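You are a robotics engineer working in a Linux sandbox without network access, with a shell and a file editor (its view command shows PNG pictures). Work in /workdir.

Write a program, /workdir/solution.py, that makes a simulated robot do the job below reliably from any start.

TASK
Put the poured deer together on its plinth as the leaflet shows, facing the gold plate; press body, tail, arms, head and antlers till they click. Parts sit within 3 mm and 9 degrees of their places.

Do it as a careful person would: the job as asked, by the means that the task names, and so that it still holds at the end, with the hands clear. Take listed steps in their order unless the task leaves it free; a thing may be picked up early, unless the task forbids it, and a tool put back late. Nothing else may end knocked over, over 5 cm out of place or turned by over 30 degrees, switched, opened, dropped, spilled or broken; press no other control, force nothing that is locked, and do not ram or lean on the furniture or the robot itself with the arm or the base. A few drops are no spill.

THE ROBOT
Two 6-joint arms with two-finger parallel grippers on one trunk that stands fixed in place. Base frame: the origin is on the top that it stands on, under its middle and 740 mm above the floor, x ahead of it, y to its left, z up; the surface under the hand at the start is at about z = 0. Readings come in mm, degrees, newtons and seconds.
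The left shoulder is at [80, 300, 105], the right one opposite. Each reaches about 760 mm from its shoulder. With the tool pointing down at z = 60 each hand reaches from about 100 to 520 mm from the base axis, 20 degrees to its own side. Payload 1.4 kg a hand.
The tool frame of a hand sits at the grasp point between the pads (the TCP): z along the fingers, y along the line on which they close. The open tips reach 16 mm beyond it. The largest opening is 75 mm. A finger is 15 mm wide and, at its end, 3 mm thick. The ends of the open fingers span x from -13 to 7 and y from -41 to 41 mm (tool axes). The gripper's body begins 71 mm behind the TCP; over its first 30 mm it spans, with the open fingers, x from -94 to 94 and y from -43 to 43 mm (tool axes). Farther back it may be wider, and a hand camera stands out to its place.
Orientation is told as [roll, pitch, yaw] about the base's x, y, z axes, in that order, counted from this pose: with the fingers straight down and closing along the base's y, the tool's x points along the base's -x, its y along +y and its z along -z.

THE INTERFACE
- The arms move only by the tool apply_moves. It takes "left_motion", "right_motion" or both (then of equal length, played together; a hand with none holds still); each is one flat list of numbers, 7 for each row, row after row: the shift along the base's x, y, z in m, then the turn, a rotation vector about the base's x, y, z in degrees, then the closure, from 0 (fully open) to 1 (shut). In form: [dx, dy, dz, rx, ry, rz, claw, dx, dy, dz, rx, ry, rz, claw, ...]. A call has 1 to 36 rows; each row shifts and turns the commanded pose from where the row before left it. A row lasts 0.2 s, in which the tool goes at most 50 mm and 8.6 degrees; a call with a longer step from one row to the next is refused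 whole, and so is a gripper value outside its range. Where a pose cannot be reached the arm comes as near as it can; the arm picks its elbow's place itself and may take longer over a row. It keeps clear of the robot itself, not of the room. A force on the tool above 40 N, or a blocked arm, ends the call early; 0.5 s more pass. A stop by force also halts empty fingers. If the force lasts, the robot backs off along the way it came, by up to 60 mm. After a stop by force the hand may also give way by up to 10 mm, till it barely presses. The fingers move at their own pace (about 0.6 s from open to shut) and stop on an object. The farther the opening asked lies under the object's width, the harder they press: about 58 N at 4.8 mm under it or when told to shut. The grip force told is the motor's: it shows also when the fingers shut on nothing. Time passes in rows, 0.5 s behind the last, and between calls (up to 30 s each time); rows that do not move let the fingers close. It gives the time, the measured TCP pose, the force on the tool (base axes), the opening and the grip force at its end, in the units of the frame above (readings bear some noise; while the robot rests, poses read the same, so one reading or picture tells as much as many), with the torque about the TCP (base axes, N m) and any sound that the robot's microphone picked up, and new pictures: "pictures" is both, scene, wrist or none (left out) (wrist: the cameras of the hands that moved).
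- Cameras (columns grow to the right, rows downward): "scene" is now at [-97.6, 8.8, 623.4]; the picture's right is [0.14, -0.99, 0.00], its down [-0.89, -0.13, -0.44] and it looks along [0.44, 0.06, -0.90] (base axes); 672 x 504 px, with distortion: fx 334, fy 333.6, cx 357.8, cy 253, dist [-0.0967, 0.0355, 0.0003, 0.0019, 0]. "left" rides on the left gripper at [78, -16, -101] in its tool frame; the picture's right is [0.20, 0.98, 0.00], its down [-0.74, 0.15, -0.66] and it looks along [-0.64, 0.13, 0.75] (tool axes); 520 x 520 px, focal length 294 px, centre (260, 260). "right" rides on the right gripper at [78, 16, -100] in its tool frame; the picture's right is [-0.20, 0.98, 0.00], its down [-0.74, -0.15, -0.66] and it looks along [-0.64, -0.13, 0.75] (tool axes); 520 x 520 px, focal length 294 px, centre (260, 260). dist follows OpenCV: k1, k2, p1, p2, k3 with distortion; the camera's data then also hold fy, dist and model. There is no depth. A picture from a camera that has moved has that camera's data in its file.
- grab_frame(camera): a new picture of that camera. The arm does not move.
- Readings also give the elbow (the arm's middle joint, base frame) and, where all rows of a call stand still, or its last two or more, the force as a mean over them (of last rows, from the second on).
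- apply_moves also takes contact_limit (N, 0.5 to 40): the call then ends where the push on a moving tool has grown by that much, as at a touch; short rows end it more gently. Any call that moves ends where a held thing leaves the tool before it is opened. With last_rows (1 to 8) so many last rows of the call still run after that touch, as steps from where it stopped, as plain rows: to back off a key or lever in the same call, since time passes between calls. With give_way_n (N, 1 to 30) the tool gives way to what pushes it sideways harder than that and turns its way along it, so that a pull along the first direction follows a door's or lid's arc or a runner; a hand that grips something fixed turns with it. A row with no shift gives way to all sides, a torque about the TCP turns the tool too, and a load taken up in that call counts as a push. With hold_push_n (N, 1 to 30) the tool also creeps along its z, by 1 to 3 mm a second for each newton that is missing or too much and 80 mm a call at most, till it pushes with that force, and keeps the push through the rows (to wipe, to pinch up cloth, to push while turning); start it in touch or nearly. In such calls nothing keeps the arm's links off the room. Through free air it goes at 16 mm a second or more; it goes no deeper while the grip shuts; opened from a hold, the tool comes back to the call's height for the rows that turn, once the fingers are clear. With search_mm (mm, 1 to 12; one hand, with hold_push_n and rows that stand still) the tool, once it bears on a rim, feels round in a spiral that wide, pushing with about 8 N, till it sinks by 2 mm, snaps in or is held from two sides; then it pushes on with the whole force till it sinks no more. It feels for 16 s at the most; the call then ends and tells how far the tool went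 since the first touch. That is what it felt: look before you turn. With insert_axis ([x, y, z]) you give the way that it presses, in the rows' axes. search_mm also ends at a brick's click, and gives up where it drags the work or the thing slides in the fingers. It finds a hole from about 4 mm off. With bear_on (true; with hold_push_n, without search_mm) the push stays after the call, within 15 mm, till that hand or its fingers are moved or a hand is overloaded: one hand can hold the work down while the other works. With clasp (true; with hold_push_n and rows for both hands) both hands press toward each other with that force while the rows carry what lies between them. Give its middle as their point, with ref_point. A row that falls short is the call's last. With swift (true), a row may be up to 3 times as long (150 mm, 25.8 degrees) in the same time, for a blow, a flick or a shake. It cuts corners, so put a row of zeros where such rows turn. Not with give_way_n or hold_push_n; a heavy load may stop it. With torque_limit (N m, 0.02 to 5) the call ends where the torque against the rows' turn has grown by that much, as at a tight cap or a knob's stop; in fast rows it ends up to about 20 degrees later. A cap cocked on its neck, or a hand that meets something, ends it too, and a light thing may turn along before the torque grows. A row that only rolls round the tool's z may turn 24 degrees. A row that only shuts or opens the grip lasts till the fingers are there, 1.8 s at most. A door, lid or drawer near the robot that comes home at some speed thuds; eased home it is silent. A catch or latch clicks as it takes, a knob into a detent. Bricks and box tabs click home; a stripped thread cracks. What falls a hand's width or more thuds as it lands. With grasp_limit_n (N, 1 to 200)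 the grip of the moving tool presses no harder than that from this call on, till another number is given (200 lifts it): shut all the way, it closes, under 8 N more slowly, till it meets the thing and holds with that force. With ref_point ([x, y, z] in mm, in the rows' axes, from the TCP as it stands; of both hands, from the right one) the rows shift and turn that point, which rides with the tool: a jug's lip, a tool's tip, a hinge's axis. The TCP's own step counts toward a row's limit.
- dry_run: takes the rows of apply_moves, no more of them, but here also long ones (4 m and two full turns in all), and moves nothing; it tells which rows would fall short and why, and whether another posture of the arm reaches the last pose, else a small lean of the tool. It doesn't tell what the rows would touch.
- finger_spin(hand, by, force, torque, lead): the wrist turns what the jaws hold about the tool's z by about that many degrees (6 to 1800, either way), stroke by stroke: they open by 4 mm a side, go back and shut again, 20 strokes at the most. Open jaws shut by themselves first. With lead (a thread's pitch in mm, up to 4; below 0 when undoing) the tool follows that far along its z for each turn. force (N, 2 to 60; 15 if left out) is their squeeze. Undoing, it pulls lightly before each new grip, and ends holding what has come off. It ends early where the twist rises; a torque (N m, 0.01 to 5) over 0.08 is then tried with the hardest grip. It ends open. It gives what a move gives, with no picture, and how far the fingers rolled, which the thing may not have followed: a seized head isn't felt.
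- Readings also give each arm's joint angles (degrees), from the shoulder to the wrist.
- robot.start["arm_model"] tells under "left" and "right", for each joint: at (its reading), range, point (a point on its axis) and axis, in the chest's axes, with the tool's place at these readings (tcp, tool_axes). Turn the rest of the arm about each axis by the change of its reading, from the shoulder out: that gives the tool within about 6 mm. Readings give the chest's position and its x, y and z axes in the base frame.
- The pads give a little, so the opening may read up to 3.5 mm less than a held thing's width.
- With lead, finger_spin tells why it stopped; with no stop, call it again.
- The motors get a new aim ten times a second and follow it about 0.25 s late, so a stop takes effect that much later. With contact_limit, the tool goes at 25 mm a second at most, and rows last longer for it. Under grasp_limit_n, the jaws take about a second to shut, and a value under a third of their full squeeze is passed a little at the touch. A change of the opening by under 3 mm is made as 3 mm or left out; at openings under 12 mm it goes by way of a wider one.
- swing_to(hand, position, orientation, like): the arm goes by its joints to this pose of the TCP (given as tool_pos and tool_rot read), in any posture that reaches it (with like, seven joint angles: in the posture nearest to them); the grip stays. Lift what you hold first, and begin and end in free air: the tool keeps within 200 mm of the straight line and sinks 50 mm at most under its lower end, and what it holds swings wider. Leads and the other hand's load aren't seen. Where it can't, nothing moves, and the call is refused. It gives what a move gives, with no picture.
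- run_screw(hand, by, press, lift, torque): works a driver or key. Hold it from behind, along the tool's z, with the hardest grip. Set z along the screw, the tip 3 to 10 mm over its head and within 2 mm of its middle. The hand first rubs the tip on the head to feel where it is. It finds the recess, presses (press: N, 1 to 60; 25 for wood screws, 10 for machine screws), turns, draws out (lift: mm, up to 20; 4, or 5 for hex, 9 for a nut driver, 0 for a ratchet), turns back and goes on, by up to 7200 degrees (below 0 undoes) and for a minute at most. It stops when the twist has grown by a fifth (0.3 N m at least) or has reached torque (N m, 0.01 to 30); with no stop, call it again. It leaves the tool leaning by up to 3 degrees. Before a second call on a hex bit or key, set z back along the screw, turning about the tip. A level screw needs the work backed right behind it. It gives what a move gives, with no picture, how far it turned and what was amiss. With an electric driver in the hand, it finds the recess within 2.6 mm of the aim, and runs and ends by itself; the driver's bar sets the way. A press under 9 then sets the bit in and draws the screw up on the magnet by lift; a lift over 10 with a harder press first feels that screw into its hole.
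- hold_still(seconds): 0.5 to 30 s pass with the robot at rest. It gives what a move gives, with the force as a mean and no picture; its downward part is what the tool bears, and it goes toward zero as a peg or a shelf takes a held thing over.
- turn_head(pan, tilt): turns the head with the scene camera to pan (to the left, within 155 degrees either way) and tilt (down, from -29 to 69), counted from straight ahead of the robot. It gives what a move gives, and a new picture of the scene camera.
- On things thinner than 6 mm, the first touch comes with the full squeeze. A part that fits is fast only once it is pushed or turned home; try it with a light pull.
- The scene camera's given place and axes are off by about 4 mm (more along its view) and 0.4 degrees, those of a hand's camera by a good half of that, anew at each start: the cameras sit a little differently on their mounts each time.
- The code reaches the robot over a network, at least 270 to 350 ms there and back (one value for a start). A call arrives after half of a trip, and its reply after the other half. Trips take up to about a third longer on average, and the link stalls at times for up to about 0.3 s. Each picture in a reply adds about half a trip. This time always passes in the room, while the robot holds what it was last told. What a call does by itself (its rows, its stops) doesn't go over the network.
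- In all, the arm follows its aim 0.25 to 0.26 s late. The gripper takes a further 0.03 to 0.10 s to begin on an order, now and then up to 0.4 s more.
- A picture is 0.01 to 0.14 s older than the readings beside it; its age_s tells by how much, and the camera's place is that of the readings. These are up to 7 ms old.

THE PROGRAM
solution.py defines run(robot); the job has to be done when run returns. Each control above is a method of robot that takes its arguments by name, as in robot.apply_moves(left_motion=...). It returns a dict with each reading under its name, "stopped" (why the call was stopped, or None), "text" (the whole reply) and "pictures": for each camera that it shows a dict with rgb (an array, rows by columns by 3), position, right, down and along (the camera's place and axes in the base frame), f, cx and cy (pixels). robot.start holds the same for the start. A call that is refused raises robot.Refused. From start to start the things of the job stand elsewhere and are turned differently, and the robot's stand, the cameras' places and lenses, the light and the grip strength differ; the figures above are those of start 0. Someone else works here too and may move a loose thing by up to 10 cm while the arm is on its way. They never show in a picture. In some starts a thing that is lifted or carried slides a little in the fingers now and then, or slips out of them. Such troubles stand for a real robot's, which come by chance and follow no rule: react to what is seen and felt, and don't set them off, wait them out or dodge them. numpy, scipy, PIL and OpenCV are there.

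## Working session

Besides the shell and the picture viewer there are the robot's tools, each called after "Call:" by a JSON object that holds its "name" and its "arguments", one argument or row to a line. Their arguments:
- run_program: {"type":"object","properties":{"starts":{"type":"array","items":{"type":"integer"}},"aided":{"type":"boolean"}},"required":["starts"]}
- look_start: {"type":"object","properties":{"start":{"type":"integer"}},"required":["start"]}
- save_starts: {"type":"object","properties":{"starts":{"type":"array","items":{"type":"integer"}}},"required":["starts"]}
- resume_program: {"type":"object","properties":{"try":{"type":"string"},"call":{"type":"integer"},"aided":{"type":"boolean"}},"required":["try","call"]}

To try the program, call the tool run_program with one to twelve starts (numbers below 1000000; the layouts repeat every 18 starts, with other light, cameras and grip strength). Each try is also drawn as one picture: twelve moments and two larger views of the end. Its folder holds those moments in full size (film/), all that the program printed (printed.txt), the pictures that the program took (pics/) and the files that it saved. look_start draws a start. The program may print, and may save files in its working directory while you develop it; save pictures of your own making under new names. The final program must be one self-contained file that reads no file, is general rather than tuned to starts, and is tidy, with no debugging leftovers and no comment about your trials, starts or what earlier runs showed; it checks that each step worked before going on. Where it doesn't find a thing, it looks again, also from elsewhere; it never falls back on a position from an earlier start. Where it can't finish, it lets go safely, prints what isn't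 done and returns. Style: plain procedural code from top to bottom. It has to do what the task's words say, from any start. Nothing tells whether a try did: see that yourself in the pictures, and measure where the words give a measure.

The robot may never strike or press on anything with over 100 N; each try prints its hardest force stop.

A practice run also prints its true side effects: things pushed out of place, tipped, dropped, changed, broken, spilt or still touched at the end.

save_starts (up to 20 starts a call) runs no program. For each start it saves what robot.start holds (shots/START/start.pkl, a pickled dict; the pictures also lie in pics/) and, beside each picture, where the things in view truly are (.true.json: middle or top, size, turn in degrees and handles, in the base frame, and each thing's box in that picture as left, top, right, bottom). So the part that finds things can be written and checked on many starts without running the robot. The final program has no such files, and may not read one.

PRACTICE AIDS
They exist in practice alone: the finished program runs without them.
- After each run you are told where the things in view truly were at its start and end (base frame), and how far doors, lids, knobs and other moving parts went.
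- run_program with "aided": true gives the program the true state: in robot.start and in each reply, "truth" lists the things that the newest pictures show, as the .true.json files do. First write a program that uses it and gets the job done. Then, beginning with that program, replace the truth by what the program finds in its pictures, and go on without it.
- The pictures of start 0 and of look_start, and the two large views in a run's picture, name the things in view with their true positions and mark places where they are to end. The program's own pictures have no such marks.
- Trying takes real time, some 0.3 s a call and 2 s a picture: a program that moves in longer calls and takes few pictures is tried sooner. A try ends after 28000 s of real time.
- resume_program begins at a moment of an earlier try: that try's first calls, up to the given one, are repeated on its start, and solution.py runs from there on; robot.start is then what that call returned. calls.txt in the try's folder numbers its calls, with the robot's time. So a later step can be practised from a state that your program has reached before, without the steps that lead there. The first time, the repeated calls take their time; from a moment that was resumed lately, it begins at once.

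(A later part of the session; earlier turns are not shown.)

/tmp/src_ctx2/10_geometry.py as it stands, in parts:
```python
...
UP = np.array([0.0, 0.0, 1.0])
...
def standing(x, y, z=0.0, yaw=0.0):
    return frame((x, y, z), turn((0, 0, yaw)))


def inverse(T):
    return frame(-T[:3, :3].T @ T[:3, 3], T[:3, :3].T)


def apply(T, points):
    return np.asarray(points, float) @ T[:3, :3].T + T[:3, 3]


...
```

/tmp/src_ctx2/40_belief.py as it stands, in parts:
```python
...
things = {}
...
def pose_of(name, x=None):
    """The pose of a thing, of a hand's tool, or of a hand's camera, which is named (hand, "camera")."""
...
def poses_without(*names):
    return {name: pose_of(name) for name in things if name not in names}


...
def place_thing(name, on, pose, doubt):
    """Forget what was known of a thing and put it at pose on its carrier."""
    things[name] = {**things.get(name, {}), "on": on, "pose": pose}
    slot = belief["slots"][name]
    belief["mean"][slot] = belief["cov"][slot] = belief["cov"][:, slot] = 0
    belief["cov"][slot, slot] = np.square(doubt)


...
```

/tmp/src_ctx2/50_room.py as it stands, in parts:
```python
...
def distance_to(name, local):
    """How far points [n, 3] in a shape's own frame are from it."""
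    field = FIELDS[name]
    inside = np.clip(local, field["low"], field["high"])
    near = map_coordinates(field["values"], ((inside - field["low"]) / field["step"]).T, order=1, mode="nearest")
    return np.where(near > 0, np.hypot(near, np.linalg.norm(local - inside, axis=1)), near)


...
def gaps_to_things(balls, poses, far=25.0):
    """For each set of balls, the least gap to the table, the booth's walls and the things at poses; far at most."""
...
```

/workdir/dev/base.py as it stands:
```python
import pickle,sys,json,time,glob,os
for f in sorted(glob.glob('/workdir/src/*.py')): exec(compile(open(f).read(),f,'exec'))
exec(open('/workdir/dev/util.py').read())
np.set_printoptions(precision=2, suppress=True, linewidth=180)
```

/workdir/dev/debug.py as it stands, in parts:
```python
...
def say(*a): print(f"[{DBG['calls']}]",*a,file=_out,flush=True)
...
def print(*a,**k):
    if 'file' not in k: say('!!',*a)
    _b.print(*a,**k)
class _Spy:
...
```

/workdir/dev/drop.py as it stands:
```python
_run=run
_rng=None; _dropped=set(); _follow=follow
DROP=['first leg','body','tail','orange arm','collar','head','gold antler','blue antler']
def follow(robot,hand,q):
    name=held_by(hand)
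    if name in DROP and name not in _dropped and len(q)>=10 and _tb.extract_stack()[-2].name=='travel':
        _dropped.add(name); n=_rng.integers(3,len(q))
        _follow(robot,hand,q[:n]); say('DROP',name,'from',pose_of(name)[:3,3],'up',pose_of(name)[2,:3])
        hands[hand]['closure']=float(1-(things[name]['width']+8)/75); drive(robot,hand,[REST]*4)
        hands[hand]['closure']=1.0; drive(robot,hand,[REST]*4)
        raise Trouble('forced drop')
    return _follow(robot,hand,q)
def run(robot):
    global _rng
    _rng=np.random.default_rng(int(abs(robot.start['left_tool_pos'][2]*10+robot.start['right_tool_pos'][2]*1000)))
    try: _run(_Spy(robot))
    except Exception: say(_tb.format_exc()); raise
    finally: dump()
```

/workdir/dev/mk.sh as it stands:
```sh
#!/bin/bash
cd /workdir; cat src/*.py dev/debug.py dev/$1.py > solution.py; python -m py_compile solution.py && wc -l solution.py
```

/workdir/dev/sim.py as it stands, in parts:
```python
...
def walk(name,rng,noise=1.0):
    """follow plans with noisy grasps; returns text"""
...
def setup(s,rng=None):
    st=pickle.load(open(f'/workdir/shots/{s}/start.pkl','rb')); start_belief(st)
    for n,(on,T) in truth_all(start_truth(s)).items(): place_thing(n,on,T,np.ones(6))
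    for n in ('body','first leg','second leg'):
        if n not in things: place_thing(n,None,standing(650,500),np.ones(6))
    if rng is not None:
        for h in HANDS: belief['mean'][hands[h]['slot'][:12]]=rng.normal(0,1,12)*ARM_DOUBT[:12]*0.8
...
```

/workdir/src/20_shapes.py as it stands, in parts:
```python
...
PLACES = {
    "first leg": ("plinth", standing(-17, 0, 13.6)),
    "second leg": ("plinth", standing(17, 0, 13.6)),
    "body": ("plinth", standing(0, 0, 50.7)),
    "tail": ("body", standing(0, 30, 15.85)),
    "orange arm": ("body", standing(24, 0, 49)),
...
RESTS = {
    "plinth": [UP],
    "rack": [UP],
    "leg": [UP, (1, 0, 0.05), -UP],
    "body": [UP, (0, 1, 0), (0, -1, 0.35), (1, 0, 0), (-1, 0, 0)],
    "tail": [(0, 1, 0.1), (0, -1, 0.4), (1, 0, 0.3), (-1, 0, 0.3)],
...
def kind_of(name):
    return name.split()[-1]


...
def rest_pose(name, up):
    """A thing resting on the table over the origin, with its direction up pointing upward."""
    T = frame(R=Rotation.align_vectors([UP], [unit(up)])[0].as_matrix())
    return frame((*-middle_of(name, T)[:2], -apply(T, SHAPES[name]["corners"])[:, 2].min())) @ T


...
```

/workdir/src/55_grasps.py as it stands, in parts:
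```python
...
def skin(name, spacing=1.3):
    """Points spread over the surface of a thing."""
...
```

```bash
cd /workdir && export OMP_NUM_THREADS=1 OPENBLAS_NUM_THREADS=1 && grep -n "BOOTH" src/*.py | head -5 && cat > dev/simfall.py <<'EOF'
exec(open('/workdir/dev/sim.py').read().split("if __name__")[0])
rng=np.random.default_rng(int(sys.argv[1]))
names=['first leg','body','tail','orange arm','green arm','collar','head','gold antler','blue antler']
for n in range(int(sys.argv[2])):
    s=int(rng.integers(18)); setup(s,rng); name=names[n%len(names)]
    if pose_of(name)[0,3]==650: continue
    for m in PLACES:
        if m==name: break
        place_thing(m,*PLACES[m],np.ones(6))
    a,b=pose_of(name)[:2,3],pose_of('plinth')[:2,3]
    for _ in range(100):
        xy=a+rng.uniform()*(b-a)+rng.normal(0,75,2)
        ups=RESTS[kind_of(name)]+([-UP] if name=='collar' else []); up=np.array(ups[rng.integers(len(ups))],float)
        T=standing(*xy,0,rng.uniform(0,360))@rest_pose(name,up)@standing(0,0,0,rng.uniform(0,360)*(kind_of(name)=='leg'))
        P=apply(T,skin(name)[::20])
        if gaps_to_things(np.c_[P,np.zeros(len(P))][None],{k:v for k,v in poses_without(name).items()})[0]>-3 and min(distance_to(k,apply(inverse(v),P)).min() for k,v in poses_without(name).items())>0 and xy[0]>-20 and min(np.hypot(*xy),np.hypot(xy[0]-60,abs(xy[1])-300))>85: break
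    gap=min((distance_to(k,apply(inverse(v),P)).min(),k) for k,v in poses_without(name).items())
    place_thing(name,None,T,np.ones(6)); things[name]['lay']=T[2,:3]
    t=time.time(); print(s,name,xy.round(),up,'gap',int(gap[0]),gap[1],':',walk(name,rng),int(time.time()-t),flush=True)
EOF
(nohup python dev/simfall.py 1 180 > /tmp/simfall1.txt 2>&1 &) ; 
python - <<'EOF'
import re
s=open('/workdir/dev/drop.py').read()
s=s.replace("    try: _run(_Spy(robot))","    DROP[:]=[n for n in ['first leg','body','tail','orange arm','green arm','collar','head','gold antler','blue antler'] if _rng.uniform()<{'first leg':0.1,'body':0.15,'tail':0.35,'collar':0.7,'head':0.6}.get(n,0.4)]; say('will drop',DROP)\n    try: _run(_Spy(robot))")
open('/workdir/dev/drop.py','w').write(s)
EOF
dev/mk.sh drop; sleep 45; cat /tmp/simfall1.txt
```

```text
src/50_room.py:3:BOOTH = (790, 670)
src/50_room.py:56:    gaps = np.minimum(np.minimum.reduce([centres[:, 2], BOOTH[0] - centres[:, 0], BOOTH[1] - np.abs(centres[:, 1])]) - radii, far)
src/52_finding.py:154:        on_table = (-80 if has_fallen(name) else 20) < x < BOOTH[0] and abs(y) < BOOTH[1] and min(np.hypot(x, y), np.hypot(x - 60, abs(y) - 300)) > 70
2766 solution.py
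8 first leg [492. 167.] [1.   0.   0.05] gap 23 orange arm :  (9)L17>R>45 9
13 body [316. 243.] [-1.  0.  0.] gap 24 plinth :  (9)L29>t59 (1)L14>15 3
0 tail [ 215. -135.] [ 0.  -1.   0.4] gap 11 orange arm :  (13)L15>r60 (0)R0>1 8
5 orange arm [298. -87.] [-0.13 -1.   -0.08] gap 16 rack :  (9)L14>R>30 2
17 green arm [275. 112.] [-0.13 -1.   -0.08] gap 4 collar :  (10)R19>L>29 2
```

Call:
{"name": "run_program", "arguments": {
  "starts": [100,101,102,103,104,105,106,107,108,109,110,111],
  "aided": true
}}

```text
start 100: the program ran to its end; ended at 366 s after 138 calls; force stops 0; side effects: none; picture: runs/030_start100/film.png
truly, at the start (base frame, mm): figure plinth middle [204.0, 52.0, 32.0], turned 159.0 degrees; deer leg middle [384.0, 314.0, 18.0], turned -72.0 degrees; deer leg middle [423.0, 70.0, 18.0], turned 2.0 degrees; bell collar middle [227.0, -96.0, 6.0], turned -111.0 degrees; deer body middle [138.0, 209.0, 37.0], turned -167.0 degrees; deer head middle [448.0, 387.0, 23.0], turned -174.0 degrees; deer tail middle [348.0, -203.0, 51.0], turned -63.0 degrees; deer arm middle [319.0, 152.0, 10.0], turned -133.0 degrees; antler middle [319.0, -171.0, 61.0], turned -153.0 degrees; deer arm middle [228.0, -257.0, 10.0], turned 168.0 degrees; antler middle [376.0, -284.0, 61.0], turned 27.0 degrees; figure parts rack middle [345.0, -205.0, 22.0], turned -63.0 degrees; deer leaflet middle [576.0, 33.0, 133.0], turned -96.0 degrees
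truly, at the end (base frame, mm): figure plinth middle [204.0, 52.0, 32.0], turned 159.0 degrees; deer leg middle [219.0, 46.0, 32.0], turned 31.0 degrees; deer leg middle [188.0, 59.0, 32.0], turned 67.0 degrees; bell collar middle [227.0, -96.0, 6.0], turned -111.0 degrees; deer body middle [228.0, 241.0, 37.0], turned -172.0 degrees; deer head middle [448.0, 387.0, 23.0], turned -174.0 degrees; deer tail middle [348.0, -204.0, 51.0], turned -63.0 degrees; deer arm middle [319.0, 152.0, 10.0], turned -133.0 degrees; antler middle [319.0, -171.0, 61.0], turned -154.0 degrees; antler middle [376.0, -284.0, 61.0], turned 27.0 degrees
body: the body is not where it should be
body: the right arm stopped on its way: out of reach
body: the right arm stopped on its way: out of reach
body: the left arm stopped on its way: out of reach
body: the right arm stopped on its way: out of reach
body: the left arm stopped on its way: out of reach
Stopping: the body could not be brought home.
The hands could not be cleared: the left arm stopped on its way: out of reach.
Not done: body, tail, orange arm, green arm, collar, head, gold antler, blue antler.

start 101: the program ran to its end; ended at 1899 s after 657 calls; force stops 0; side effects: none; picture: runs/030_start101/film.png
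truly, at the start (base frame, mm): figure plinth middle [210.0, 224.0, 32.0], turned -142.0 degrees; deer leg middle [330.0, 69.0, 18.0], turned 105.0 degrees; deer leg middle [375.0, 488.0, 18.0], turned -17.0 degrees; bell collar middle [452.0, -144.0, 6.0], turned -10.0 degrees; deer body middle [450.0, 448.0, 37.0], turned -75.0 degrees; deer head middle [431.0, 311.0, 23.0], turned -157.0 degrees; deer tail middle [467.0, 75.0, 51.0], turned -89.0 degrees; deer arm middle [357.0, 409.0, 10.0], turned 170.0 degrees; antler middle [455.0, 117.0, 61.0], turned -179.0 degrees; deer arm middle [259.0, 109.0, 10.0], turned -94.0 degrees; antler middle [457.0, -9.0, 61.0], turned 1.0 degrees; deer leaflet middle [654.0, 279.0, 133.0], turned -92.0 degrees; figure parts rack middle [463.0, 75.0, 22.0], turned -89.0 degrees
truly, at the end (base frame, mm): figure plinth middle [247.0, 223.0, 32.0], turned -165.0 degrees; deer leg middle [231.0, 219.0, 32.0], turned 179.0 degrees; deer leg middle [263.0, 228.0, 32.0], turned -163.0 degrees; bell collar middle [246.0, 227.0, 106.0], turned -165.0 degrees; deer body middle [248.0, 218.0, 87.0], turned -164.0 degrees; deer head middle [246.0, 227.0, 141.0], turned -166.0 degrees; deer tail middle [256.0, 190.0, 74.0], turned -165.0 degrees; deer arm middle [212.0, 213.0, 89.0], turned -165.0 degrees; antler middle [455.0, 117.0, 61.0], turned -179.0 degrees; antler middle [457.0, -9.0, 61.0], turned 3.0 degrees; figure parts rack middle [463.0, 75.0, 22.0], turned -89.0 degrees; deer leaflet middle [654.0, 279.0, 133.0], turned -92.0 degrees
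body: the body is not where it should be
tail: the tail has slipped out of the left hand
orange arm: the orange arm has slipped out of the left hand
collar: the collar has slipped out of the right hand
head: the head has slipped out of the left hand
head: no clear way for the left arm
head: the head does not go in
head: the right arm does not reach that far
head: the right arm does not reach that far
head: the right arm does not reach that far
head: the right arm does not reach that far
Stopping: the head could not be brought home.
The hands could not be cleared: the right arm does not reach that far.
Not done: head, gold antler, blue antler.

start 102: the program ran to its end; ended at 1540 s after 461 calls; force stops 0; side effects: none; picture: runs/030_start102/film.png
truly, at the start (base frame, mm): figure plinth middle [156.0, -13.0, 32.0], turned -129.0 degrees; deer leg middle [362.0, -12.0, 18.0], turned 74.0 degrees; deer leg middle [318.0, 244.0, 18.0], turned -179.0 degrees; bell collar middle [172.0, -237.0, 6.0], turned 86.0 degrees; deer body middle [221.0, 177.0, 37.0], turned -109.0 degrees; deer head middle [414.0, 275.0, 23.0], turned 144.0 degrees; deer tail middle [385.0, -221.0, 51.0], turned -101.0 degrees; deer arm middle [408.0, 73.0, 10.0], turned 78.0 degrees; antler middle [382.0, -178.0, 61.0], turned 169.0 degrees; deer arm middle [260.0, -161.0, 10.0], turned -92.0 degrees; antler middle [357.0, -301.0, 61.0], turned -11.0 degrees; figure parts rack middle [381.0, -221.0, 22.0], turned -101.0 degrees; deer leaflet middle [598.0, -53.0, 133.0], turned -85.0 degrees
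truly, at the end (base frame, mm): figure plinth middle [156.0, -13.0, 32.0], turned -130.0 degrees; deer leg middle [145.0, -26.0, 32.0], turned -176.0 degrees; bell collar middle [152.0, -10.0, 106.0], turned -130.0 degrees; deer body middle [160.0, -16.0, 87.0], turned -130.0 degrees; deer head middle [598.0, 183.0, 21.0], turned 49.0 degrees; deer tail middle [182.0, -35.0, 74.0], turned -130.0 degrees; deer arm middle [133.0, -40.0, 89.0], turned -131.0 degrees; antler middle [382.0, -178.0, 61.0], turned 169.0 degrees; deer arm middle [179.0, 15.0, 89.0], turned -130.0 degrees; antler middle [357.0, -301.0, 61.0], turned -11.0 degrees; figure parts rack middle [381.0, -220.0, 22.0], turned -101.0 degrees
collar: the collar has slipped out of the right hand
head: the head has slipped out of the left hand
head: there is no way to take hold of the head
head: there is no way to take hold of the head
head: there is no way to take hold of the head
head: there is no way to take hold of the head
head: there is no way to take hold of the head
Stopping: the head could not be brought home.
Not done: head, gold antler, blue antler.

start 103: the program did not end by itself; ended at 1051 s after 417 calls; force stops 0; side effects: none; picture: runs/030_start103/film.png
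truly, at the start (base frame, mm): figure plinth middle [403.0, 187.0, 32.0], turned -145.0 degrees; deer leg middle [317.0, 10.0, 18.0], turned 46.0 degrees; deer leg middle [336.0, 315.0, 18.0], turned 42.0 degrees; bell collar middle [221.0, 19.0, 6.0], turned -144.0 degrees; deer body middle [156.0, 180.0, 37.0], turned -125.0 degrees; deer head middle [248.0, 179.0, 23.0], turned 92.0 degrees; deer tail middle [377.0, -147.0, 51.0], turned -105.0 degrees; deer arm middle [483.0, -141.0, 10.0], turned 19.0 degrees; antler middle [377.0, -104.0, 61.0], turned 165.0 degrees; deer arm middle [270.0, -195.0, 10.0], turned -169.0 degrees; antler middle [344.0, -225.0, 61.0], turned -15.0 degrees; figure parts rack middle [373.0, -146.0, 22.0], turned -105.0 degrees; deer leaflet middle [612.0, 200.0, 133.0], turned -94.0 degrees
truly, at the end (base frame, mm): figure plinth middle [402.0, 183.0, 32.0], turned -149.0 degrees; deer leg middle [388.0, 175.0, 32.0], turned -28.0 degrees; deer leg middle [417.0, 192.0, 32.0], turned -33.0 degrees; bell collar middle [359.0, 88.0, 6.0], turned -89.0 degrees; deer body middle [405.0, 179.0, 87.0], turned -149.0 degrees; deer head middle [248.0, 179.0, 23.0], turned 92.0 degrees; deer tail middle [420.0, 154.0, 74.0], turned -148.0 degrees; deer arm middle [372.0, 165.0, 89.0], turned -149.0 degrees; antler middle [196.0, -226.0, 6.0], turned 34.0 degrees; antler middle [264.0, -344.0, 61.0], turned -28.0 degrees; deer leaflet middle [612.0, 200.0, 133.0], turned -94.0 degrees; figure parts rack middle [310.0, -273.0, 22.0], turned -118.0 degrees
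collar: the collar has slipped out of the left hand

start 104: the program ran to its end; ended at 2473 s after 725 calls; force stops 0; side effects: none; picture: runs/030_start104/film.png
truly, at the start (base frame, mm): figure plinth middle [377.0, 95.0, 32.0], turned -167.0 degrees; deer leg middle [127.0, -8.0, 18.0], turned 115.0 degrees; deer leg middle [325.0, -11.0, 18.0], turned -63.0 degrees; bell collar middle [169.0, -175.0, 6.0], turned 44.0 degrees; deer body middle [352.0, 247.0, 37.0], turned 46.0 degrees; deer head middle [338.0, 370.0, 23.0], turned 60.0 degrees; deer tail middle [338.0, -178.0, 51.0], turned -69.0 degrees; deer arm middle [194.0, 26.0, 10.0], turned 54.0 degrees; antler middle [312.0, -143.0, 61.0], turned -159.0 degrees; deer arm middle [405.0, -177.0, 8.0], turned 112.0 degrees; antler middle [358.0, -261.0, 61.0], turned 21.0 degrees; figure parts rack middle [334.0, -180.0, 22.0], turned -69.0 degrees; deer leaflet middle [618.0, 88.0, 133.0], turned -88.0 degrees
truly, at the end (base frame, mm): figure plinth middle [377.0, 95.0, 32.0], turned -166.0 degrees; deer leg middle [360.0, 91.0, 32.0], turned 37.0 degrees; bell collar middle [375.0, 99.0, 106.0], turned -165.0 degrees; deer body middle [378.0, 90.0, 87.0], turned -165.0 degrees; deer head middle [376.0, 99.0, 136.0], turned -166.0 degrees; deer tail middle [385.0, 62.0, 74.0], turned -167.0 degrees; deer arm middle [342.0, 86.0, 89.0], turned -165.0 degrees; antler middle [359.0, 90.0, 176.0], turned -166.0 degrees; antler middle [398.0, 100.0, 175.0], turned -165.0 degrees; figure parts rack middle [334.0, -180.0, 22.0], turned -69.0 degrees
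collar: the collar has slipped out of the left hand
collar: the right hand does not get round the collar
head: the head has slipped out of the left hand
The deer is put together.

start 105: the program ran to its end; ended at 3173 s after 1006 calls; force stops 0; side effects: none; picture: runs/030_start105/film.png
truly, at the start (base frame, mm): figure plinth middle [349.0, -62.0, 32.0], turned 91.0 degrees; deer leg middle [490.0, -45.0, 18.0], turned 93.0 degrees; deer leg middle [292.0, 230.0, 18.0], turned -140.0 degrees; bell collar middle [110.0, -189.0, 6.0], turned -41.0 degrees; deer body middle [276.0, 121.0, 37.0], turned -63.0 degrees; deer head middle [178.0, -4.0, 23.0], turned 47.0 degrees; deer tail middle [408.0, -246.0, 51.0], turned -61.0 degrees; deer arm middle [481.0, -401.0, 10.0], turned 107.0 degrees; antler middle [378.0, -215.0, 61.0], turned -151.0 degrees; antler middle [439.0, -325.0, 61.0], turned 29.0 degrees; figure parts rack middle [405.0, -248.0, 22.0], turned -61.0 degrees; deer leaflet middle [645.0, -117.0, 133.0], turned -93.0 degrees
truly, at the end (base frame, mm): figure plinth middle [350.0, -65.0, 32.0], turned 92.0 degrees; deer leg middle [349.0, -48.0, 32.0], turned 142.0 degrees; deer leg middle [350.0, -82.0, 32.0], turned -135.0 degrees; bell collar middle [354.0, -65.0, 106.0], turned 89.0 degrees; deer body middle [345.0, -65.0, 87.0], turned 92.0 degrees; deer head middle [354.0, -64.0, 136.0], turned 93.0 degrees; deer tail middle [316.0, -66.0, 74.0], turned 92.0 degrees; deer arm middle [348.0, -29.0, 89.0], turned 93.0 degrees; antler middle [350.0, -42.0, 175.0], turned 92.0 degrees; deer arm middle [351.0, -101.0, 89.0], turned 91.0 degrees; antler middle [155.0, -337.0, 5.0], turned -10.0 degrees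; figure parts rack middle [406.0, -247.0, 22.0], turned -61.0 degrees
body: the body has slipped out of the left hand
tail: the tail has slipped out of the right hand
collar: the collar has slipped out of the left hand
head: the head has slipped out of the right hand
gold antler: the gold antler has slipped out of the right hand
gold antler: the gold antler has slipped out of the left hand
gold antler: there is no way to take hold of the gold antler
gold antler: the gold antler has slipped out of the left hand
blue antler: the blue antler has slipped out of the right hand
blue antler: there is no way to take hold of the blue antler
blue antler: there is no way to take hold of the blue antler
blue antler: there is no way to take hold of the blue antler
blue antler: there is no way to take hold of the blue antler
blue antler: there is no way to take hold of the blue antler
Stopping: the blue antler could not be brought home.
Not done: blue antler.

start 106: the program ran to its end; ended at 2455 s after 817 calls; force stops 0; side effects: none; picture: runs/030_start106/film.png
truly, at the start (base frame, mm): figure plinth middle [394.0, 94.0, 32.0], turned -90.0 degrees; deer leg middle [188.0, 263.0, 18.0], turned 22.0 degrees; deer leg middle [392.0, 335.0, 18.0], turned 98.0 degrees; bell collar middle [429.0, -28.0, 6.0], turned -48.0 degrees; deer body middle [381.0, 202.0, 37.0], turned -2.0 degrees; deer head middle [454.0, 451.0, 23.0], turned 99.0 degrees; deer tail middle [287.0, -172.0, 51.0], turned -79.0 degrees; deer arm middle [288.0, 213.0, 10.0], turned 149.0 degrees; antler middle [268.0, -133.0, 61.0], turned -169.0 degrees; deer arm middle [225.0, 115.0, 10.0], turned -4.0 degrees; antler middle [292.0, -256.0, 61.0], turned 11.0 degrees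; figure parts rack middle [283.0, -173.0, 22.0], turned -79.0 degrees; deer leaflet middle [625.0, 50.0, 133.0], turned -97.0 degrees
truly, at the end (base frame, mm): figure plinth middle [395.0, 94.0, 32.0], turned -89.0 degrees; deer leg middle [396.0, 77.0, 32.0], turned -9.0 degrees; deer leg middle [395.0, 111.0, 32.0], turned -125.0 degrees; bell collar middle [390.0, 93.0, 106.0], turned -87.0 degrees; deer body middle [400.0, 94.0, 87.0], turned -89.0 degrees; deer head middle [391.0, 94.0, 136.0], turned -87.0 degrees; deer tail middle [429.0, 94.0, 74.0], turned -89.0 degrees; deer arm middle [396.0, 58.0, 89.0], turned -89.0 degrees; antler middle [396.0, 76.0, 177.0], turned -88.0 degrees; deer arm middle [395.0, 129.0, 89.0], turned -90.0 degrees; antler middle [394.0, 116.0, 175.0], turned -88.0 degrees; figure parts rack middle [283.0, -173.0, 22.0], turned -79.0 degrees
tail: the tail has slipped out of the right hand
orange arm: the orange arm has slipped out of the left hand
green arm: the green arm has slipped out of the right hand
collar: the collar has slipped out of the left hand
head: the head has slipped out of the left hand
gold antler: the gold antler has slipped out of the right hand
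blue antler: the blue antler has slipped out of the left hand
The deer is put together.

start 107: the program ran to its end; ended at 1894 s after 669 calls; force stops 0; side effects: deer rack tipped; picture: runs/030_start107/film.png
truly, at the start (base frame, mm): figure plinth middle [429.0, 180.0, 32.0], turned -72.0 degrees; deer leg middle [463.0, 8.0, 18.0], turned -48.0 degrees; deer leg middle [235.0, 170.0, 18.0], turned -52.0 degrees; bell collar middle [313.0, 127.0, 6.0], turned -91.0 degrees; deer body middle [251.0, 268.0, 37.0], turned -44.0 degrees; deer head middle [484.0, 442.0, 23.0], turned 140.0 degrees; deer tail middle [333.0, -129.0, 51.0], turned -91.0 degrees; deer arm middle [229.0, -82.0, 10.0], turned 14.0 degrees; antler middle [323.0, -87.0, 61.0], turned 179.0 degrees; deer arm middle [242.0, 67.0, 10.0], turned -151.0 degrees; antler middle [320.0, -213.0, 61.0], turned -1.0 degrees; figure parts rack middle [329.0, -129.0, 22.0], turned -91.0 degrees; deer leaflet middle [645.0, 125.0, 133.0], turned -84.0 degrees
truly, at the end (base frame, mm): figure plinth middle [430.0, 180.0, 32.0], turned -73.0 degrees; deer leg middle [425.0, 196.0, 32.0], turned 40.0 degrees; deer leg middle [435.0, 164.0, 32.0], turned -93.0 degrees; bell collar middle [425.0, 179.0, 106.0], turned -72.0 degrees; deer body middle [434.0, 182.0, 87.0], turned -73.0 degrees; deer head middle [425.0, 179.0, 136.0], turned -72.0 degrees; deer tail middle [462.0, 190.0, 74.0], turned -73.0 degrees; deer arm middle [440.0, 146.0, 89.0], turned -73.0 degrees; antler middle [435.0, 162.0, 176.0], turned -72.0 degrees; deer arm middle [419.0, 215.0, 89.0], turned -73.0 degrees; antler middle [422.0, 201.0, 175.0], turned -71.0 degrees
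collar: the collar has slipped out of the left hand
gold antler: the gold antler has slipped out of the right hand
The deer is put together.

start 108: the program ran to its end; ended at 1375 s after 319 calls; force stops 0; side effects: none; picture: runs/030_start108/film.png
truly, at the start (base frame, mm): figure plinth middle [196.0, 44.0, 32.0], turned -109.0 degrees; deer leg middle [153.0, 228.0, 18.0], turned 179.0 degrees; deer leg middle [285.0, 173.0, 18.0], turned 28.0 degrees; bell collar middle [494.0, -184.0, 6.0], turned 89.0 degrees; deer body middle [345.0, 87.0, 37.0], turned -157.0 degrees; deer head middle [310.0, 409.0, 23.0], turned -176.0 degrees; deer tail middle [348.0, -90.0, 51.0], turned -91.0 degrees; deer arm middle [168.0, -120.0, 10.0], turned -53.0 degrees; antler middle [337.0, -48.0, 61.0], turned 179.0 degrees; deer arm middle [391.0, -327.0, 10.0], turned 111.0 degrees; antler middle [336.0, -174.0, 61.0], turned -1.0 degrees; deer leaflet middle [577.0, 189.0, 133.0], turned -79.0 degrees; figure parts rack middle [344.0, -90.0, 22.0], turned -91.0 degrees
truly, at the end (base frame, mm): figure plinth middle [193.0, 36.0, 32.0], turned -108.0 degrees; deer leg middle [198.0, 53.0, 32.0], turned 121.0 degrees; deer leg middle [188.0, 20.0, 32.0], turned -47.0 degrees; bell collar middle [494.0, -184.0, 6.0], turned 89.0 degrees; deer body middle [197.0, 35.0, 87.0], turned -108.0 degrees; deer head middle [310.0, 409.0, 23.0], turned -176.0 degrees; deer tail middle [373.0, -353.0, 8.0], turned 72.0 degrees; deer arm middle [168.0, -120.0, 10.0], turned -53.0 degrees; antler middle [357.0, -160.0, 61.0], turned 180.0 degrees; deer arm middle [397.0, -344.0, 12.0], turned 125.0 degrees; antler middle [356.0, -286.0, 61.0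], turned 0.0 degrees; figure parts rack middle [364.0, -202.0, 22.0], turned -90.0 degrees
tail: the tail is not where it should be
tail: the tail has slipped out of the right hand
tail: there is no way to take hold of the tail
tail: there is no way to take hold of the tail
tail: there is no way to take hold of the tail
tail: there is no way to take hold of the tail
Stopping: the tail could not be brought home.
Not done: tail, orange arm, green arm, collar, head, gold antler, blue antler.

start 109: the program ran to its end; ended at 1847 s after 689 calls; force stops 0; side effects: none; picture: runs/030_start109/film.png
truly, at the start (base frame, mm): figure plinth middle [414.0, 221.0, 32.0], turned 7.0 degrees; deer leg middle [156.0, -31.0, 18.0], turned -61.0 degrees; deer leg middle [309.0, 7.0, 18.0], turned 111.0 degrees; bell collar middle [272.0, -104.0, 6.0], turned -22.0 degrees; deer body middle [475.0, 28.0, 37.0], turned -121.0 degrees; deer head middle [172.0, 211.0, 23.0], turned -2.0 degrees; deer tail middle [415.0, -143.0, 51.0], turned -87.0 degrees; deer arm middle [251.0, -257.0, 10.0], turned 139.0 degrees; antler middle [402.0, -102.0, 61.0], turned -177.0 degrees; deer arm middle [312.0, -178.0, 10.0], turned -42.0 degrees; antler middle [408.0, -227.0, 61.0], turned 3.0 degrees; figure parts rack middle [411.0, -143.0, 22.0], turned -87.0 degrees; deer leaflet middle [654.0, 61.0, 133.0], turned -95.0 degrees
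truly, at the end (base frame, mm): figure plinth middle [412.0, 222.0, 32.0], turned 8.0 degrees; deer leg middle [395.0, 220.0, 32.0], turned -166.0 degrees; bell collar middle [413.0, 218.0, 106.0], turned 11.0 degrees; deer body middle [411.0, 227.0, 87.0], turned 8.0 degrees; deer head middle [412.0, 218.0, 136.0], turned 9.0 degrees; deer tail middle [407.0, 256.0, 74.0], turned 9.0 degrees; antler middle [430.0, 225.0, 176.0], turned 9.0 degrees; deer arm middle [376.0, 217.0, 89.0], turned 7.0 degrees; antler middle [390.0, 219.0, 175.0], turned 9.0 degrees
body: the body has slipped out of the left hand
tail: the tail has slipped out of the right hand
blue antler: the fingers missed the blue antler
The deer is put together.

start 110: the program ran to its end; ended at 1786 s after 661 calls; force stops 0; side effects: none; picture: runs/030_start110/film.png
truly, at the start (base frame, mm): figure plinth middle [202.0, 221.0, 32.0], turned -161.0 degrees; deer leg middle [286.0, -54.0, 18.0], turned -26.0 degrees; deer leg middle [273.0, 14.0, 18.0], turned -159.0 degrees; bell collar middle [409.0, -58.0, 6.0], turned -35.0 degrees; deer body middle [523.0, 247.0, 37.0], turned 31.0 degrees; deer head middle [199.0, 87.0, 23.0], turned -84.0 degrees; deer tail middle [389.0, -264.0, 51.0], turned -99.0 degrees; deer arm middle [216.0, -110.0, 10.0], turned -93.0 degrees; antler middle [384.0, -221.0, 61.0], turned 171.0 degrees; deer arm middle [221.0, -222.0, 10.0], turned 144.0 degrees; antler middle [365.0, -346.0, 61.0], turned -9.0 degrees; figure parts rack middle [385.0, -264.0, 22.0], turned -99.0 degrees; deer leaflet middle [624.0, -83.0, 133.0], turned -99.0 degrees
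truly, at the end (base frame, mm): figure plinth middle [242.0, 221.0, 32.0], turned 174.0 degrees; deer leg middle [225.0, 223.0, 32.0], turned -106.0 degrees; bell collar middle [242.0, 226.0, 106.0], turned 175.0 degrees; deer body middle [242.0, 216.0, 87.0], turned 174.0 degrees; deer head middle [242.0, 226.0, 136.0], turned 175.0 degrees; deer tail middle [239.0, 187.0, 74.0], turned 174.0 degrees; deer arm middle [206.0, 225.0, 89.0], turned 173.0 degrees; antler middle [220.0, 224.0, 175.0], turned 175.0 degrees; deer arm middle [278.0, 218.0, 89.0], turned 174.0 degrees; antler middle [364.0, -345.0, 61.0], turned -9.0 degrees; figure parts rack middle [385.0, -263.0, 22.0], turned -99.0 degrees
orange arm: the orange arm has slipped out of the right hand
head: the head has slipped out of the left hand
gold antler: the fingers missed the gold antler
blue antler: no clear way for the left arm
blue antler: no clear way for the left arm
blue antler: no clear way for the left arm
blue antler: no clear way for the left arm
blue antler: no clear way for the left arm
blue antler: no clear way for the left arm
Stopping: the blue antler could not be brought home.
The hands could not be cleared: no clear way for the left arm.
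Not done: blue antler.

start 111: the program ran to its end; ended at 840 s after 243 calls; force stops 0; side effects: none; picture: runs/030_start111/film.png
truly, at the start (base frame, mm): figure plinth middle [180.0, 83.0, 32.0], turned 2.0 degrees; deer leg middle [489.0, -57.0, 18.0], turned -172.0 degrees; deer leg middle [396.0, -70.0, 18.0], turned -150.0 degrees; bell collar middle [383.0, -1.0, 6.0], turned -35.0 degrees; deer body middle [510.0, 242.0, 37.0], turned 109.0 degrees; deer head middle [311.0, 356.0, 23.0], turned 159.0 degrees; deer tail middle [292.0, -172.0, 51.0], turned -96.0 degrees; deer arm middle [465.0, -321.0, 10.0], turned 153.0 degrees; antler middle [286.0, -129.0, 61.0], turned 174.0 degrees; deer arm middle [245.0, -178.0, 10.0], turned -50.0 degrees; antler middle [272.0, -254.0, 61.0], turned -6.0 degrees; figure parts rack middle [289.0, -171.0, 22.0], turned -96.0 degrees; deer leaflet middle [666.0, -35.0, 133.0], turned -91.0 degrees
truly, at the end (base frame, mm): figure plinth middle [219.0, 81.0, 32.0], turned -19.0 degrees; deer leg middle [202.0, 86.0, 32.0], turned -129.0 degrees; deer leg middle [234.0, 75.0, 32.0], turned -140.0 degrees; bell collar middle [383.0, -1.0, 6.0], turned -35.0 degrees; deer body middle [544.0, 173.0, 29.0], turned 27.0 degrees; deer head middle [311.0, 356.0, 23.0], turned 159.0 degrees; deer tail middle [291.0, -171.0, 51.0], turned -95.0 degrees; deer arm middle [465.0, -321.0, 10.0], turned 153.0 degrees; antler middle [284.0, -128.0, 61.0], turned 174.0 degrees; deer arm middle [244.0, -178.0, 10.0], turned -49.0 degrees; antler middle [294.0, -314.0, 6.0], turned -138.0 degrees; figure parts rack middle [287.0, -171.0, 22.0], turned -96.0 degrees
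body: the body has slipped out of the left hand
body: there is no way to take hold of the body
body: there is no way to take hold of the body
body: there is no way to take hold of the body
body: there is no way to take hold of the body
body: there is no way to take hold of the body
Stopping: the body could not be brought home.
Not done: body, tail, orange arm, green arm, collar, head, gold antler, blue antler.
```

```bash
cd /workdir; for s in 100 101 102 103 104 105 106 107 108 109 110 111; do echo "$s: $(grep -h 'will drop' runs/030_start$s/out.txt) $(tail -1 runs/030_start$s/out.txt | cut -c1-100)"; done; echo; grep -c . /tmp/simfall1.txt; grep "FAIL\|LOOP\|NOPRESS" /tmp/simfall1.txt
```

```text
100: [0] will drop ['orange arm', 'collar', 'head', 'gold antler', 'blue antler'] [138] real time 708 cpu 91
101: [0] will drop ['tail', 'orange arm', 'collar', 'head'] [657] real time 4217 cpu 673
102: [0] will drop ['collar', 'head', 'gold antler'] [461] real time 4160 cpu 738
103: [0] will drop ['collar', 'head', 'blue antler'] [417] FALLEN collar True [348.6  94.8   5.2] up [0.01, 0.02, -1.0] tilt 178 low -1.1 None truth [([3
104: [0] will drop ['collar', 'head'] [725] real time 5141 cpu 802
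105: [0] will drop ['body', 'tail', 'collar', 'head', 'gold antler', 'blue antler'] [1006] real time 5756 cpu 1216
106: [0] will drop ['tail', 'orange arm', 'green arm', 'collar', 'head', 'gold antler', 'blue antler'] [817] real time 5030 cpu 891
107: [0] will drop ['collar', 'gold antler'] [669] real time 4145 cpu 597
108: [0] will drop ['tail', 'collar', 'head'] [319] real time 4288 cpu 868
109: [0] will drop ['body', 'tail'] [689] real time 4166 cpu 596
110: [0] will drop ['orange arm', 'head', 'blue antler'] [661] real time 3771 cpu 522
111: [0] will drop ['body', 'head', 'gold antler'] [243] real time 2679 cpu 493

129
3 blue antler [ 120. -193.] [0.  1.  0.1] gap 90 rack :  FAIL 61
13 orange arm [570. -47.] [-0.13 -1.   -0.08] gap 38 leaflet :  FAIL 219
5 gold antler [261.  43.] [0.  1.  0.1] gap 19 plinth :  FAIL 164
```

```bash
cd /workdir && cat src/70_moves.py src/50_room.py
```

```text
# ---------------------------------------------------------------- moving

ROW_MM, ROW_DEGREES, MOST_ROWS, OPENING = 36, 7, 36, 75
REST = np.zeros(6)


class Trouble(Exception):
    """A step did not work as it should."""


def row(hand, step):
    return [float(x) for x in (*np.divide(step[:3], 1000), *step[3:], hands[hand]["closure"])]


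def motion(hand, steps):
    return {hand + "_motion": [x for step in steps for x in row(hand, step)]}


def mark_fallen(name):
    """Guess that a part lies on the table under where it was."""
    x, y, _ = middle_of(name, pose_of(name))
    things[name].update(fallen=True, fell_from=pose_of(name))
    place_thing(name, None, standing(x, y) @ rest_pose(name, RESTS[kind_of(name)][0]), np.ones(6))


def play(robot, **order):
    """Play rows, and note what the robot then reads, has heard and still holds."""
    try:
        reply = robot.apply_moves(**order)
    except robot.Refused as refusal:
        raise Trouble(f"a move was refused: {refusal}") from None
    belief["clicks"] += "snap" in str(reply.get("heard"))
    for hand in HANDS:
        hands[hand]["read"], hands[hand]["width"] = read_pose(reply, hand), reply[hand + "_grip_width"]
    for hand in HANDS:
        name = held_by(hand)
        if name and hands[hand]["width"] < 1.5:
            mark_fallen(name)
            raise Trouble(f"the {name} has slipped out of the {hand} hand")
    return reply


def drive(robot, hand, steps, **options):
    """Play rows that each shift and turn the hand by one of the steps."""
    return play(robot, **motion(hand, steps), **options)


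def steps_through(poses):
    return [difference(b, a) for a, b in zip(poses, poses[1:])]


def steps_along(hand, q):
    """The steps from the hand's present pose through the true joint angles q[n]."""
    return steps_through([hands[hand]["read"]] + [reading_at(hand, angles) for angles in q])


def follow(robot, hand, q):
    """Move through the joint angles q[n] in free air."""
    for first in range(0, len(q), MOST_ROWS):
        stretch = q[first:first + MOST_ROWS]
        reply = drive(robot, hand, steps_along(hand, stretch))
        short = np.linalg.norm(difference(reading_at(hand, stretch[-1]), hands[hand]["read"]))
        if reply["stopped"] or "out of reach" in reply["text"] and short > 4:
            raise Trouble(f"the {hand} arm stopped on its way: {reply['stopped'] or 'out of reach'}")


def joint_line(hand, a, b, mm, degrees):
    """Joint angles from after a up to b, in even steps no longer than so many mm and degrees at the tool."""
    T = tool_at(hand, np.linspace(a, b, 9))
    shift = np.linalg.norm(np.diff(T[:, :3, 3], axis=0), axis=1).max()
    swing = Rotation.from_matrix(T[1:, :3, :3] @ T[:-1, :3, :3].transpose(0, 2, 1)).magnitude().max()
    return np.linspace(a, b, int(8 * max(shift / mm, np.degrees(swing) / degrees)) + 2)[1:]


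def straight_line(hand, T, mm):
    """Joint angles that take the tool straight to T in steps no longer than mm."""
    start = pose_of(hand)
    way = difference(T, start)
    count = int(max(np.linalg.norm(way[:3]) / mm, np.linalg.norm(way[3:]) / min(mm / 2, ROW_DEGREES))) + 1
    q = joints_at(hand, np.array([nudged(start, way * i / count) for i in range(1, count + 1)]))
    if room_at(hand, q[-1]) < -6:
        raise Trouble(f"the {hand} arm does not reach that far")
    return q


def glide(robot, hand, T, mm=10):
    follow(robot, hand, straight_line(hand, T, mm))


def settle(robot, hand, T, within=0.35):
    """Bring the tool to T in spite of the joints' friction."""
    for gain in (1, 1, 0.8, 0.8, 0.6, 0.6):
        miss = difference(T, pose_of(hand))
        if np.linalg.norm(miss * (1, 1, 0.5, 0.5, 0.5, 0.3)) < within:
            break
        glide(robot, hand, nudged(pose_of(hand), gain * miss), 5)


def set_opening(robot, hand, width):
    closure = float(np.clip(1 - width / OPENING, 0, 1))
    if closure != hands[hand]["closure"]:
        hands[hand]["closure"] = closure
        return drive(robot, hand, [REST])


def route(hand, goal):
    """The corners of a clear way in joint space from where the arm is to goal, or None."""
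    start, width = joints_now(hand), hands[hand]["width"]
    nodes = [start, goal]
    for q in (start, goal):
        T = base_error(hand, arm_error(hand)) @ tool_at(hand, q)
        nodes += [joints_at(hand, raised(backed(T, back), up)) for back, up in ((0, 25), (0, 60), (0, 120), (25, 0), (60, 0), (50, 60))]
        nodes += [q + (0, -lift, bend, 0, 0, 0) for lift, bend in ((8, 0), (20, 0), (20, 15), (40, 25))]
    spare = np.random.default_rng(0).uniform((-60, -40, 60, -10, 60, -60), (70, 20, 130, 75, 120, 60), (40, 6))
    nodes = np.vstack([nodes, PARKED, spare])
    gaps = free_gaps(hand, nodes, width)
    usable = (room_at(hand, nodes) > 2) & (gaps > np.minimum(gaps[:2].min() + 2, 12))
    usable[:2] = True
    nodes, gaps = nodes[usable], gaps[usable]
    lengths = np.linalg.norm((nodes[:, None] - nodes[None]) * (1, 1, 1, 0.6, 0.6, 0.3), axis=-1) + 8
    clear = set()
    for _ in range(150):
        before = dijkstra(lengths, indices=0, return_predecessors=True)[1]
        if before[1] < 0:
            break
        way = [1]
        while way[0]:
            way.insert(0, before[way[0]])
        for a, b in zip(way, way[1:]):
            if (a, b) not in clear:
                q = joint_line(hand, nodes[a], nodes[b], 7, 2.5)
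                gone = np.arange(1, len(q) + 1)
                needed = np.minimum(np.minimum(gaps[a] + gone, gaps[b] + gone[::-1] - 1) - 1.5, 12)
                if (free_gaps(hand, q, width) < needed).any():
                    lengths[a, b] = lengths[b, a] = np.inf
                    break
                clear.add((a, b))
        else:
            return nodes[way]
    return None


def travel(robot, hand, goal):
    """Take the arm to the joint angles goal on a way that is clear of everything."""
    if np.abs(goal - joints_now(hand)).max() < 1:
        return
    corners = route(hand, goal)
    if corners is None:
        raise Trouble(f"no clear way for the {hand} arm")
    rows = []
    for a, b in zip(corners, corners[1:]):
        q = np.vstack([a, joint_line(hand, a, b, ROW_MM, ROW_DEGREES)])
        rows += [0.6 * q[0] + 0.4 * q[1], *(q[:-1] + q[1:])[1:] / 2, 0.2 * q[-2] + 0.8 * q[-1], q[-1]]
    follow(robot, hand, rows)


def open_in_the_clear(robot, hand, width):
    """Change the opening where the fingers can't catch anything by it."""
    widths = np.linspace(hands[hand]["width"], width, 6)
    spots = [joints_now(hand) - (0, lift, 0, 0, 0, 0) for lift in (0, 8, 16, 30)]
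    clear = (q for q in spots if room_at(hand, q) > 0 and free_gaps(hand, np.tile(q, (6, 1)), widths).min() > 8)
    travel(robot, hand, next(clear, PARKED))
    set_opening(robot, hand, width)


def back_away(robot, hand):
    """Draw the fingers straight back until they are clear."""
    backs = np.arange(4, 80, 4)
    q = joints_at(hand, np.array([backed(pose_of(hand), back) for back in backs]))
    gaps = np.where(room_at(hand, q) > 0.5, free_gaps(hand, q, hands[hand]["width"]), -np.inf)
    possible = np.minimum.accumulate(np.where(backs > BACK_OFF, gaps, np.inf)) > 1
    best = np.argmax(np.where(possible, np.minimum(gaps, 13) + 100 * np.minimum(backs, BACK_OFF), -np.inf))
    glide(robot, hand, backed(pose_of(hand), backs[best]), 7)


def park(robot, *arms):
    """Take arms out of the way, in an order in which they get past each other."""
    arms = [hand for hand in arms if np.abs(PARKED - joints_now(hand)).max() > 10]
    if len(arms) == 2 and route(arms[0], PARKED) is None:
        arms.reverse()
    for hand in arms:
        travel(robot, hand, PARKED)
# ---------------------------------------------------------------- keeping clear

BOOTH = (790, 670)


def distance_field(shape):
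    """A grid of distances from a shape, below zero inside it."""
    step = max(2.0, np.ptp(shape["corners"], axis=0).max() / 70)
    low, high = shape["corners"].min(0) - 14, shape["corners"].max(0) + 14 + step
    grid = np.stack(np.meshgrid(*[np.arange(a, b, step) for a, b in zip(low, high)], indexing="ij"), -1).astype(np.float32)
    values = np.full(grid.shape[:3], np.inf, np.float32)
    for piece in shape["pieces"]:
        if piece["planes"] is not None:
            planes = piece["planes"].astype(np.float32)
            for layer, points in zip(values, grid):
                np.minimum(layer, (points @ planes[:, :3].T + planes[:, 3]).max(-1), out=layer)
    return {"low": low, "high": grid[-1, -1, -1], "step": step, "values": values}


FIELDS = {name: distance_field(shape) for name, shape in {**SHAPES, "finger": FINGERS[1], "wrist": WRIST}.items()}


def distance_to(name, local):
    """How far points [n, 3] in a shape's own frame are from it."""
    field = FIELDS[name]
    inside = np.clip(local, field["low"], field["high"])
    near = map_coordinates(field["values"], ((inside - field["low"]) / field["step"]).T, order=1, mode="nearest")
    return np.where(near > 0, np.hypot(near, np.linalg.norm(local - inside, axis=1)), near)


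def carried(T, balls):
    """Balls [m, 4] or [n, m, 4] as the poses T[n] place them."""
    centres = balls[..., :3] @ T[:, :3, :3].transpose(0, 2, 1) + T[:, None, :3, 3]
    return np.concatenate([centres, np.broadcast_to(balls[..., 3:], centres.shape[:2] + (1,))], -1)


def link_balls(hand, q):
    shoulder, elbow, forearm_end, wrist = np.moveaxis(arm_points(hand, q)[0], 1, 0)
    knuckle = elbow + 60 * (about(2, -SIDE[hand] * q[:, 0]) @ about(1, q[:, 1] + q[:, 2] - 90))[..., 2]
    chain = [(shoulder + (elbow - shoulder) * t, 46) for t in (0.3, 0.55, 0.8)] + [(elbow, 55), (knuckle, 55)]
    chain += [(knuckle + (forearm_end - knuckle) * t, 46) for t in (0.25, 0.5, 0.75, 1)]
    return np.stack([np.c_[centre, np.full(len(q), radius)] for centre, radius in chain], 1)


def arm_balls(hand, q, width):
    """Balls [n, m, 4] that fill an arm at the joint angles q[n], with one opening or one for each."""
    shut = hand_balls(hand, 0)
    balls = shut + np.reshape(width, (-1, 1, 1)) * (hand_balls(hand, 1) - shut)
    balls = np.concatenate([carried(tool_at(hand, q), balls), link_balls(hand, q)], 1)
    return carried(base_error(hand, arm_error(hand))[None], balls.reshape(-1, 4)).reshape(balls.shape)


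def gaps_to_things(balls, poses, far=25.0):
    """For each set of balls, the least gap to the table, the booth's walls and the things at poses; far at most."""
    centres, radii = balls[..., :3].reshape(-1, 3), balls[..., 3].ravel()
    gaps = np.minimum(np.minimum.reduce([centres[:, 2], BOOTH[0] - centres[:, 0], BOOTH[1] - np.abs(centres[:, 1])]) - radii, far)
    for name, pose in poses.items():
        corners = apply(pose, SHAPES[name]["corners"])
        low, high = corners.min(0) - far, corners.max(0) + far
        near = np.flatnonzero(centres[:, 2] - radii < high[2])
        near = near[((centres[near] + radii[near, None] > low) & (centres[near] - radii[near, None] < high)).all(1)]
        if len(near):
            gaps[near] = np.minimum(gaps[near], distance_to(name, apply(inverse(pose), centres[near])) - radii[near])
    return gaps.reshape(balls.shape[:2]).min(1)


def gaps_to_fixtures(hand, balls):
    """The least gap to the head's leaning pole and the arms' feet, less the margin that the robot keeps at most."""
    x, y, z, radius = np.moveaxis(balls, -1, 0)
    gaps = np.hypot(x + z / 4, y) - np.where(z < 50, 64, 50)
    for foot in HANDS:
        ahead, aside = np.abs(x - arm_base(foot)[0]), np.abs(y - arm_base(foot)[1])
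        column = np.sqrt(ahead ** 2 + aside ** 2 + np.maximum(z - 105, 0) ** 2) - (55 if foot == hand else 70)
        plate = np.sqrt(sum(np.maximum(off, 0) ** 2 for off in (ahead - 35, aside - 100, z - 20))) - 34
        gaps = np.minimum(gaps, np.where((radius > 50) & (foot == hand), np.inf, np.minimum(column, plate)))
    return (gaps - radius).min(1)


def gaps_to_hand(balls, width):
    """For each set of balls, given in a tool's frame, the least gap to that hand."""
    x, y, z, radius = np.moveaxis(balls, -1, 0)
    beside = np.stack([x, np.abs(y) - np.reshape(width, (-1, 1)) / 2, z], -1)
    gaps = np.minimum(distance_to("finger", beside.reshape(-1, 3)), distance_to("wrist", balls[..., :3].reshape(-1, 3)) - 6)
    return (gaps.reshape(x.shape) - radius).min(1)


def gaps_to_links(balls, hand, q):
    """For each set of balls, the least gap to the links of an arm at the joint angles q[n] or q[1], less a safe margin."""
    return np.min([(np.linalg.norm(balls[..., :3] - link[:, None, :3], axis=-1) - balls[..., 3] - link[:, 3:]).min(1)
                   for link in np.moveaxis(link_balls(hand, q), 1, 0)], axis=0) - 14


def gaps_to_arm(balls, hand, q, width):
    """For each set of balls, the least gap to an arm at the joint angles q[n] or q[1]."""
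    T = base_error(hand, arm_error(hand)) @ tool_at(hand, q)
    return np.minimum(gaps_to_hand(carried(np.linalg.inv(T), balls), width), gaps_to_links(balls, hand, q))


def padded(balls):
    """The balls with a margin that grows with their size."""
    return np.concatenate([balls[..., :3], balls[..., 3:] + 0.25 * np.minimum(balls[..., 3:], 20)], -1)


def joints_now(hand):
    return joints_at(hand, pose_of(hand))


def balls_now(hand):
    return arm_balls(hand, joints_now(hand)[None], hands[hand]["width"])[0]


def held_by(hand):
    return next((name for name in things if things[name]["on"] == hand), None)


def free_gaps(hand, q, width):
    """At each of the joint angles q[n], the least gap between the arm with its load and all else, as things stand."""
    balls, load = padded(arm_balls(hand, q, width)), held_by(hand)
    if load:
        points = apply(things[load]["pose"], skin(load)[::max(len(skin(load)) // 150, 1)])
        T = base_error(hand, arm_error(hand)) @ tool_at(hand, q)
        balls = np.concatenate([balls, carried(T, np.c_[points, np.full(len(points), 0.5)])], 1)
    return np.minimum.reduce([gaps_to_things(balls, poses_without(load)), gaps_to_fixtures(hand, balls),
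                              gaps_to_arm(balls, other(hand), joints_now(other(hand))[None], hands[other(hand)]["width"])])
```

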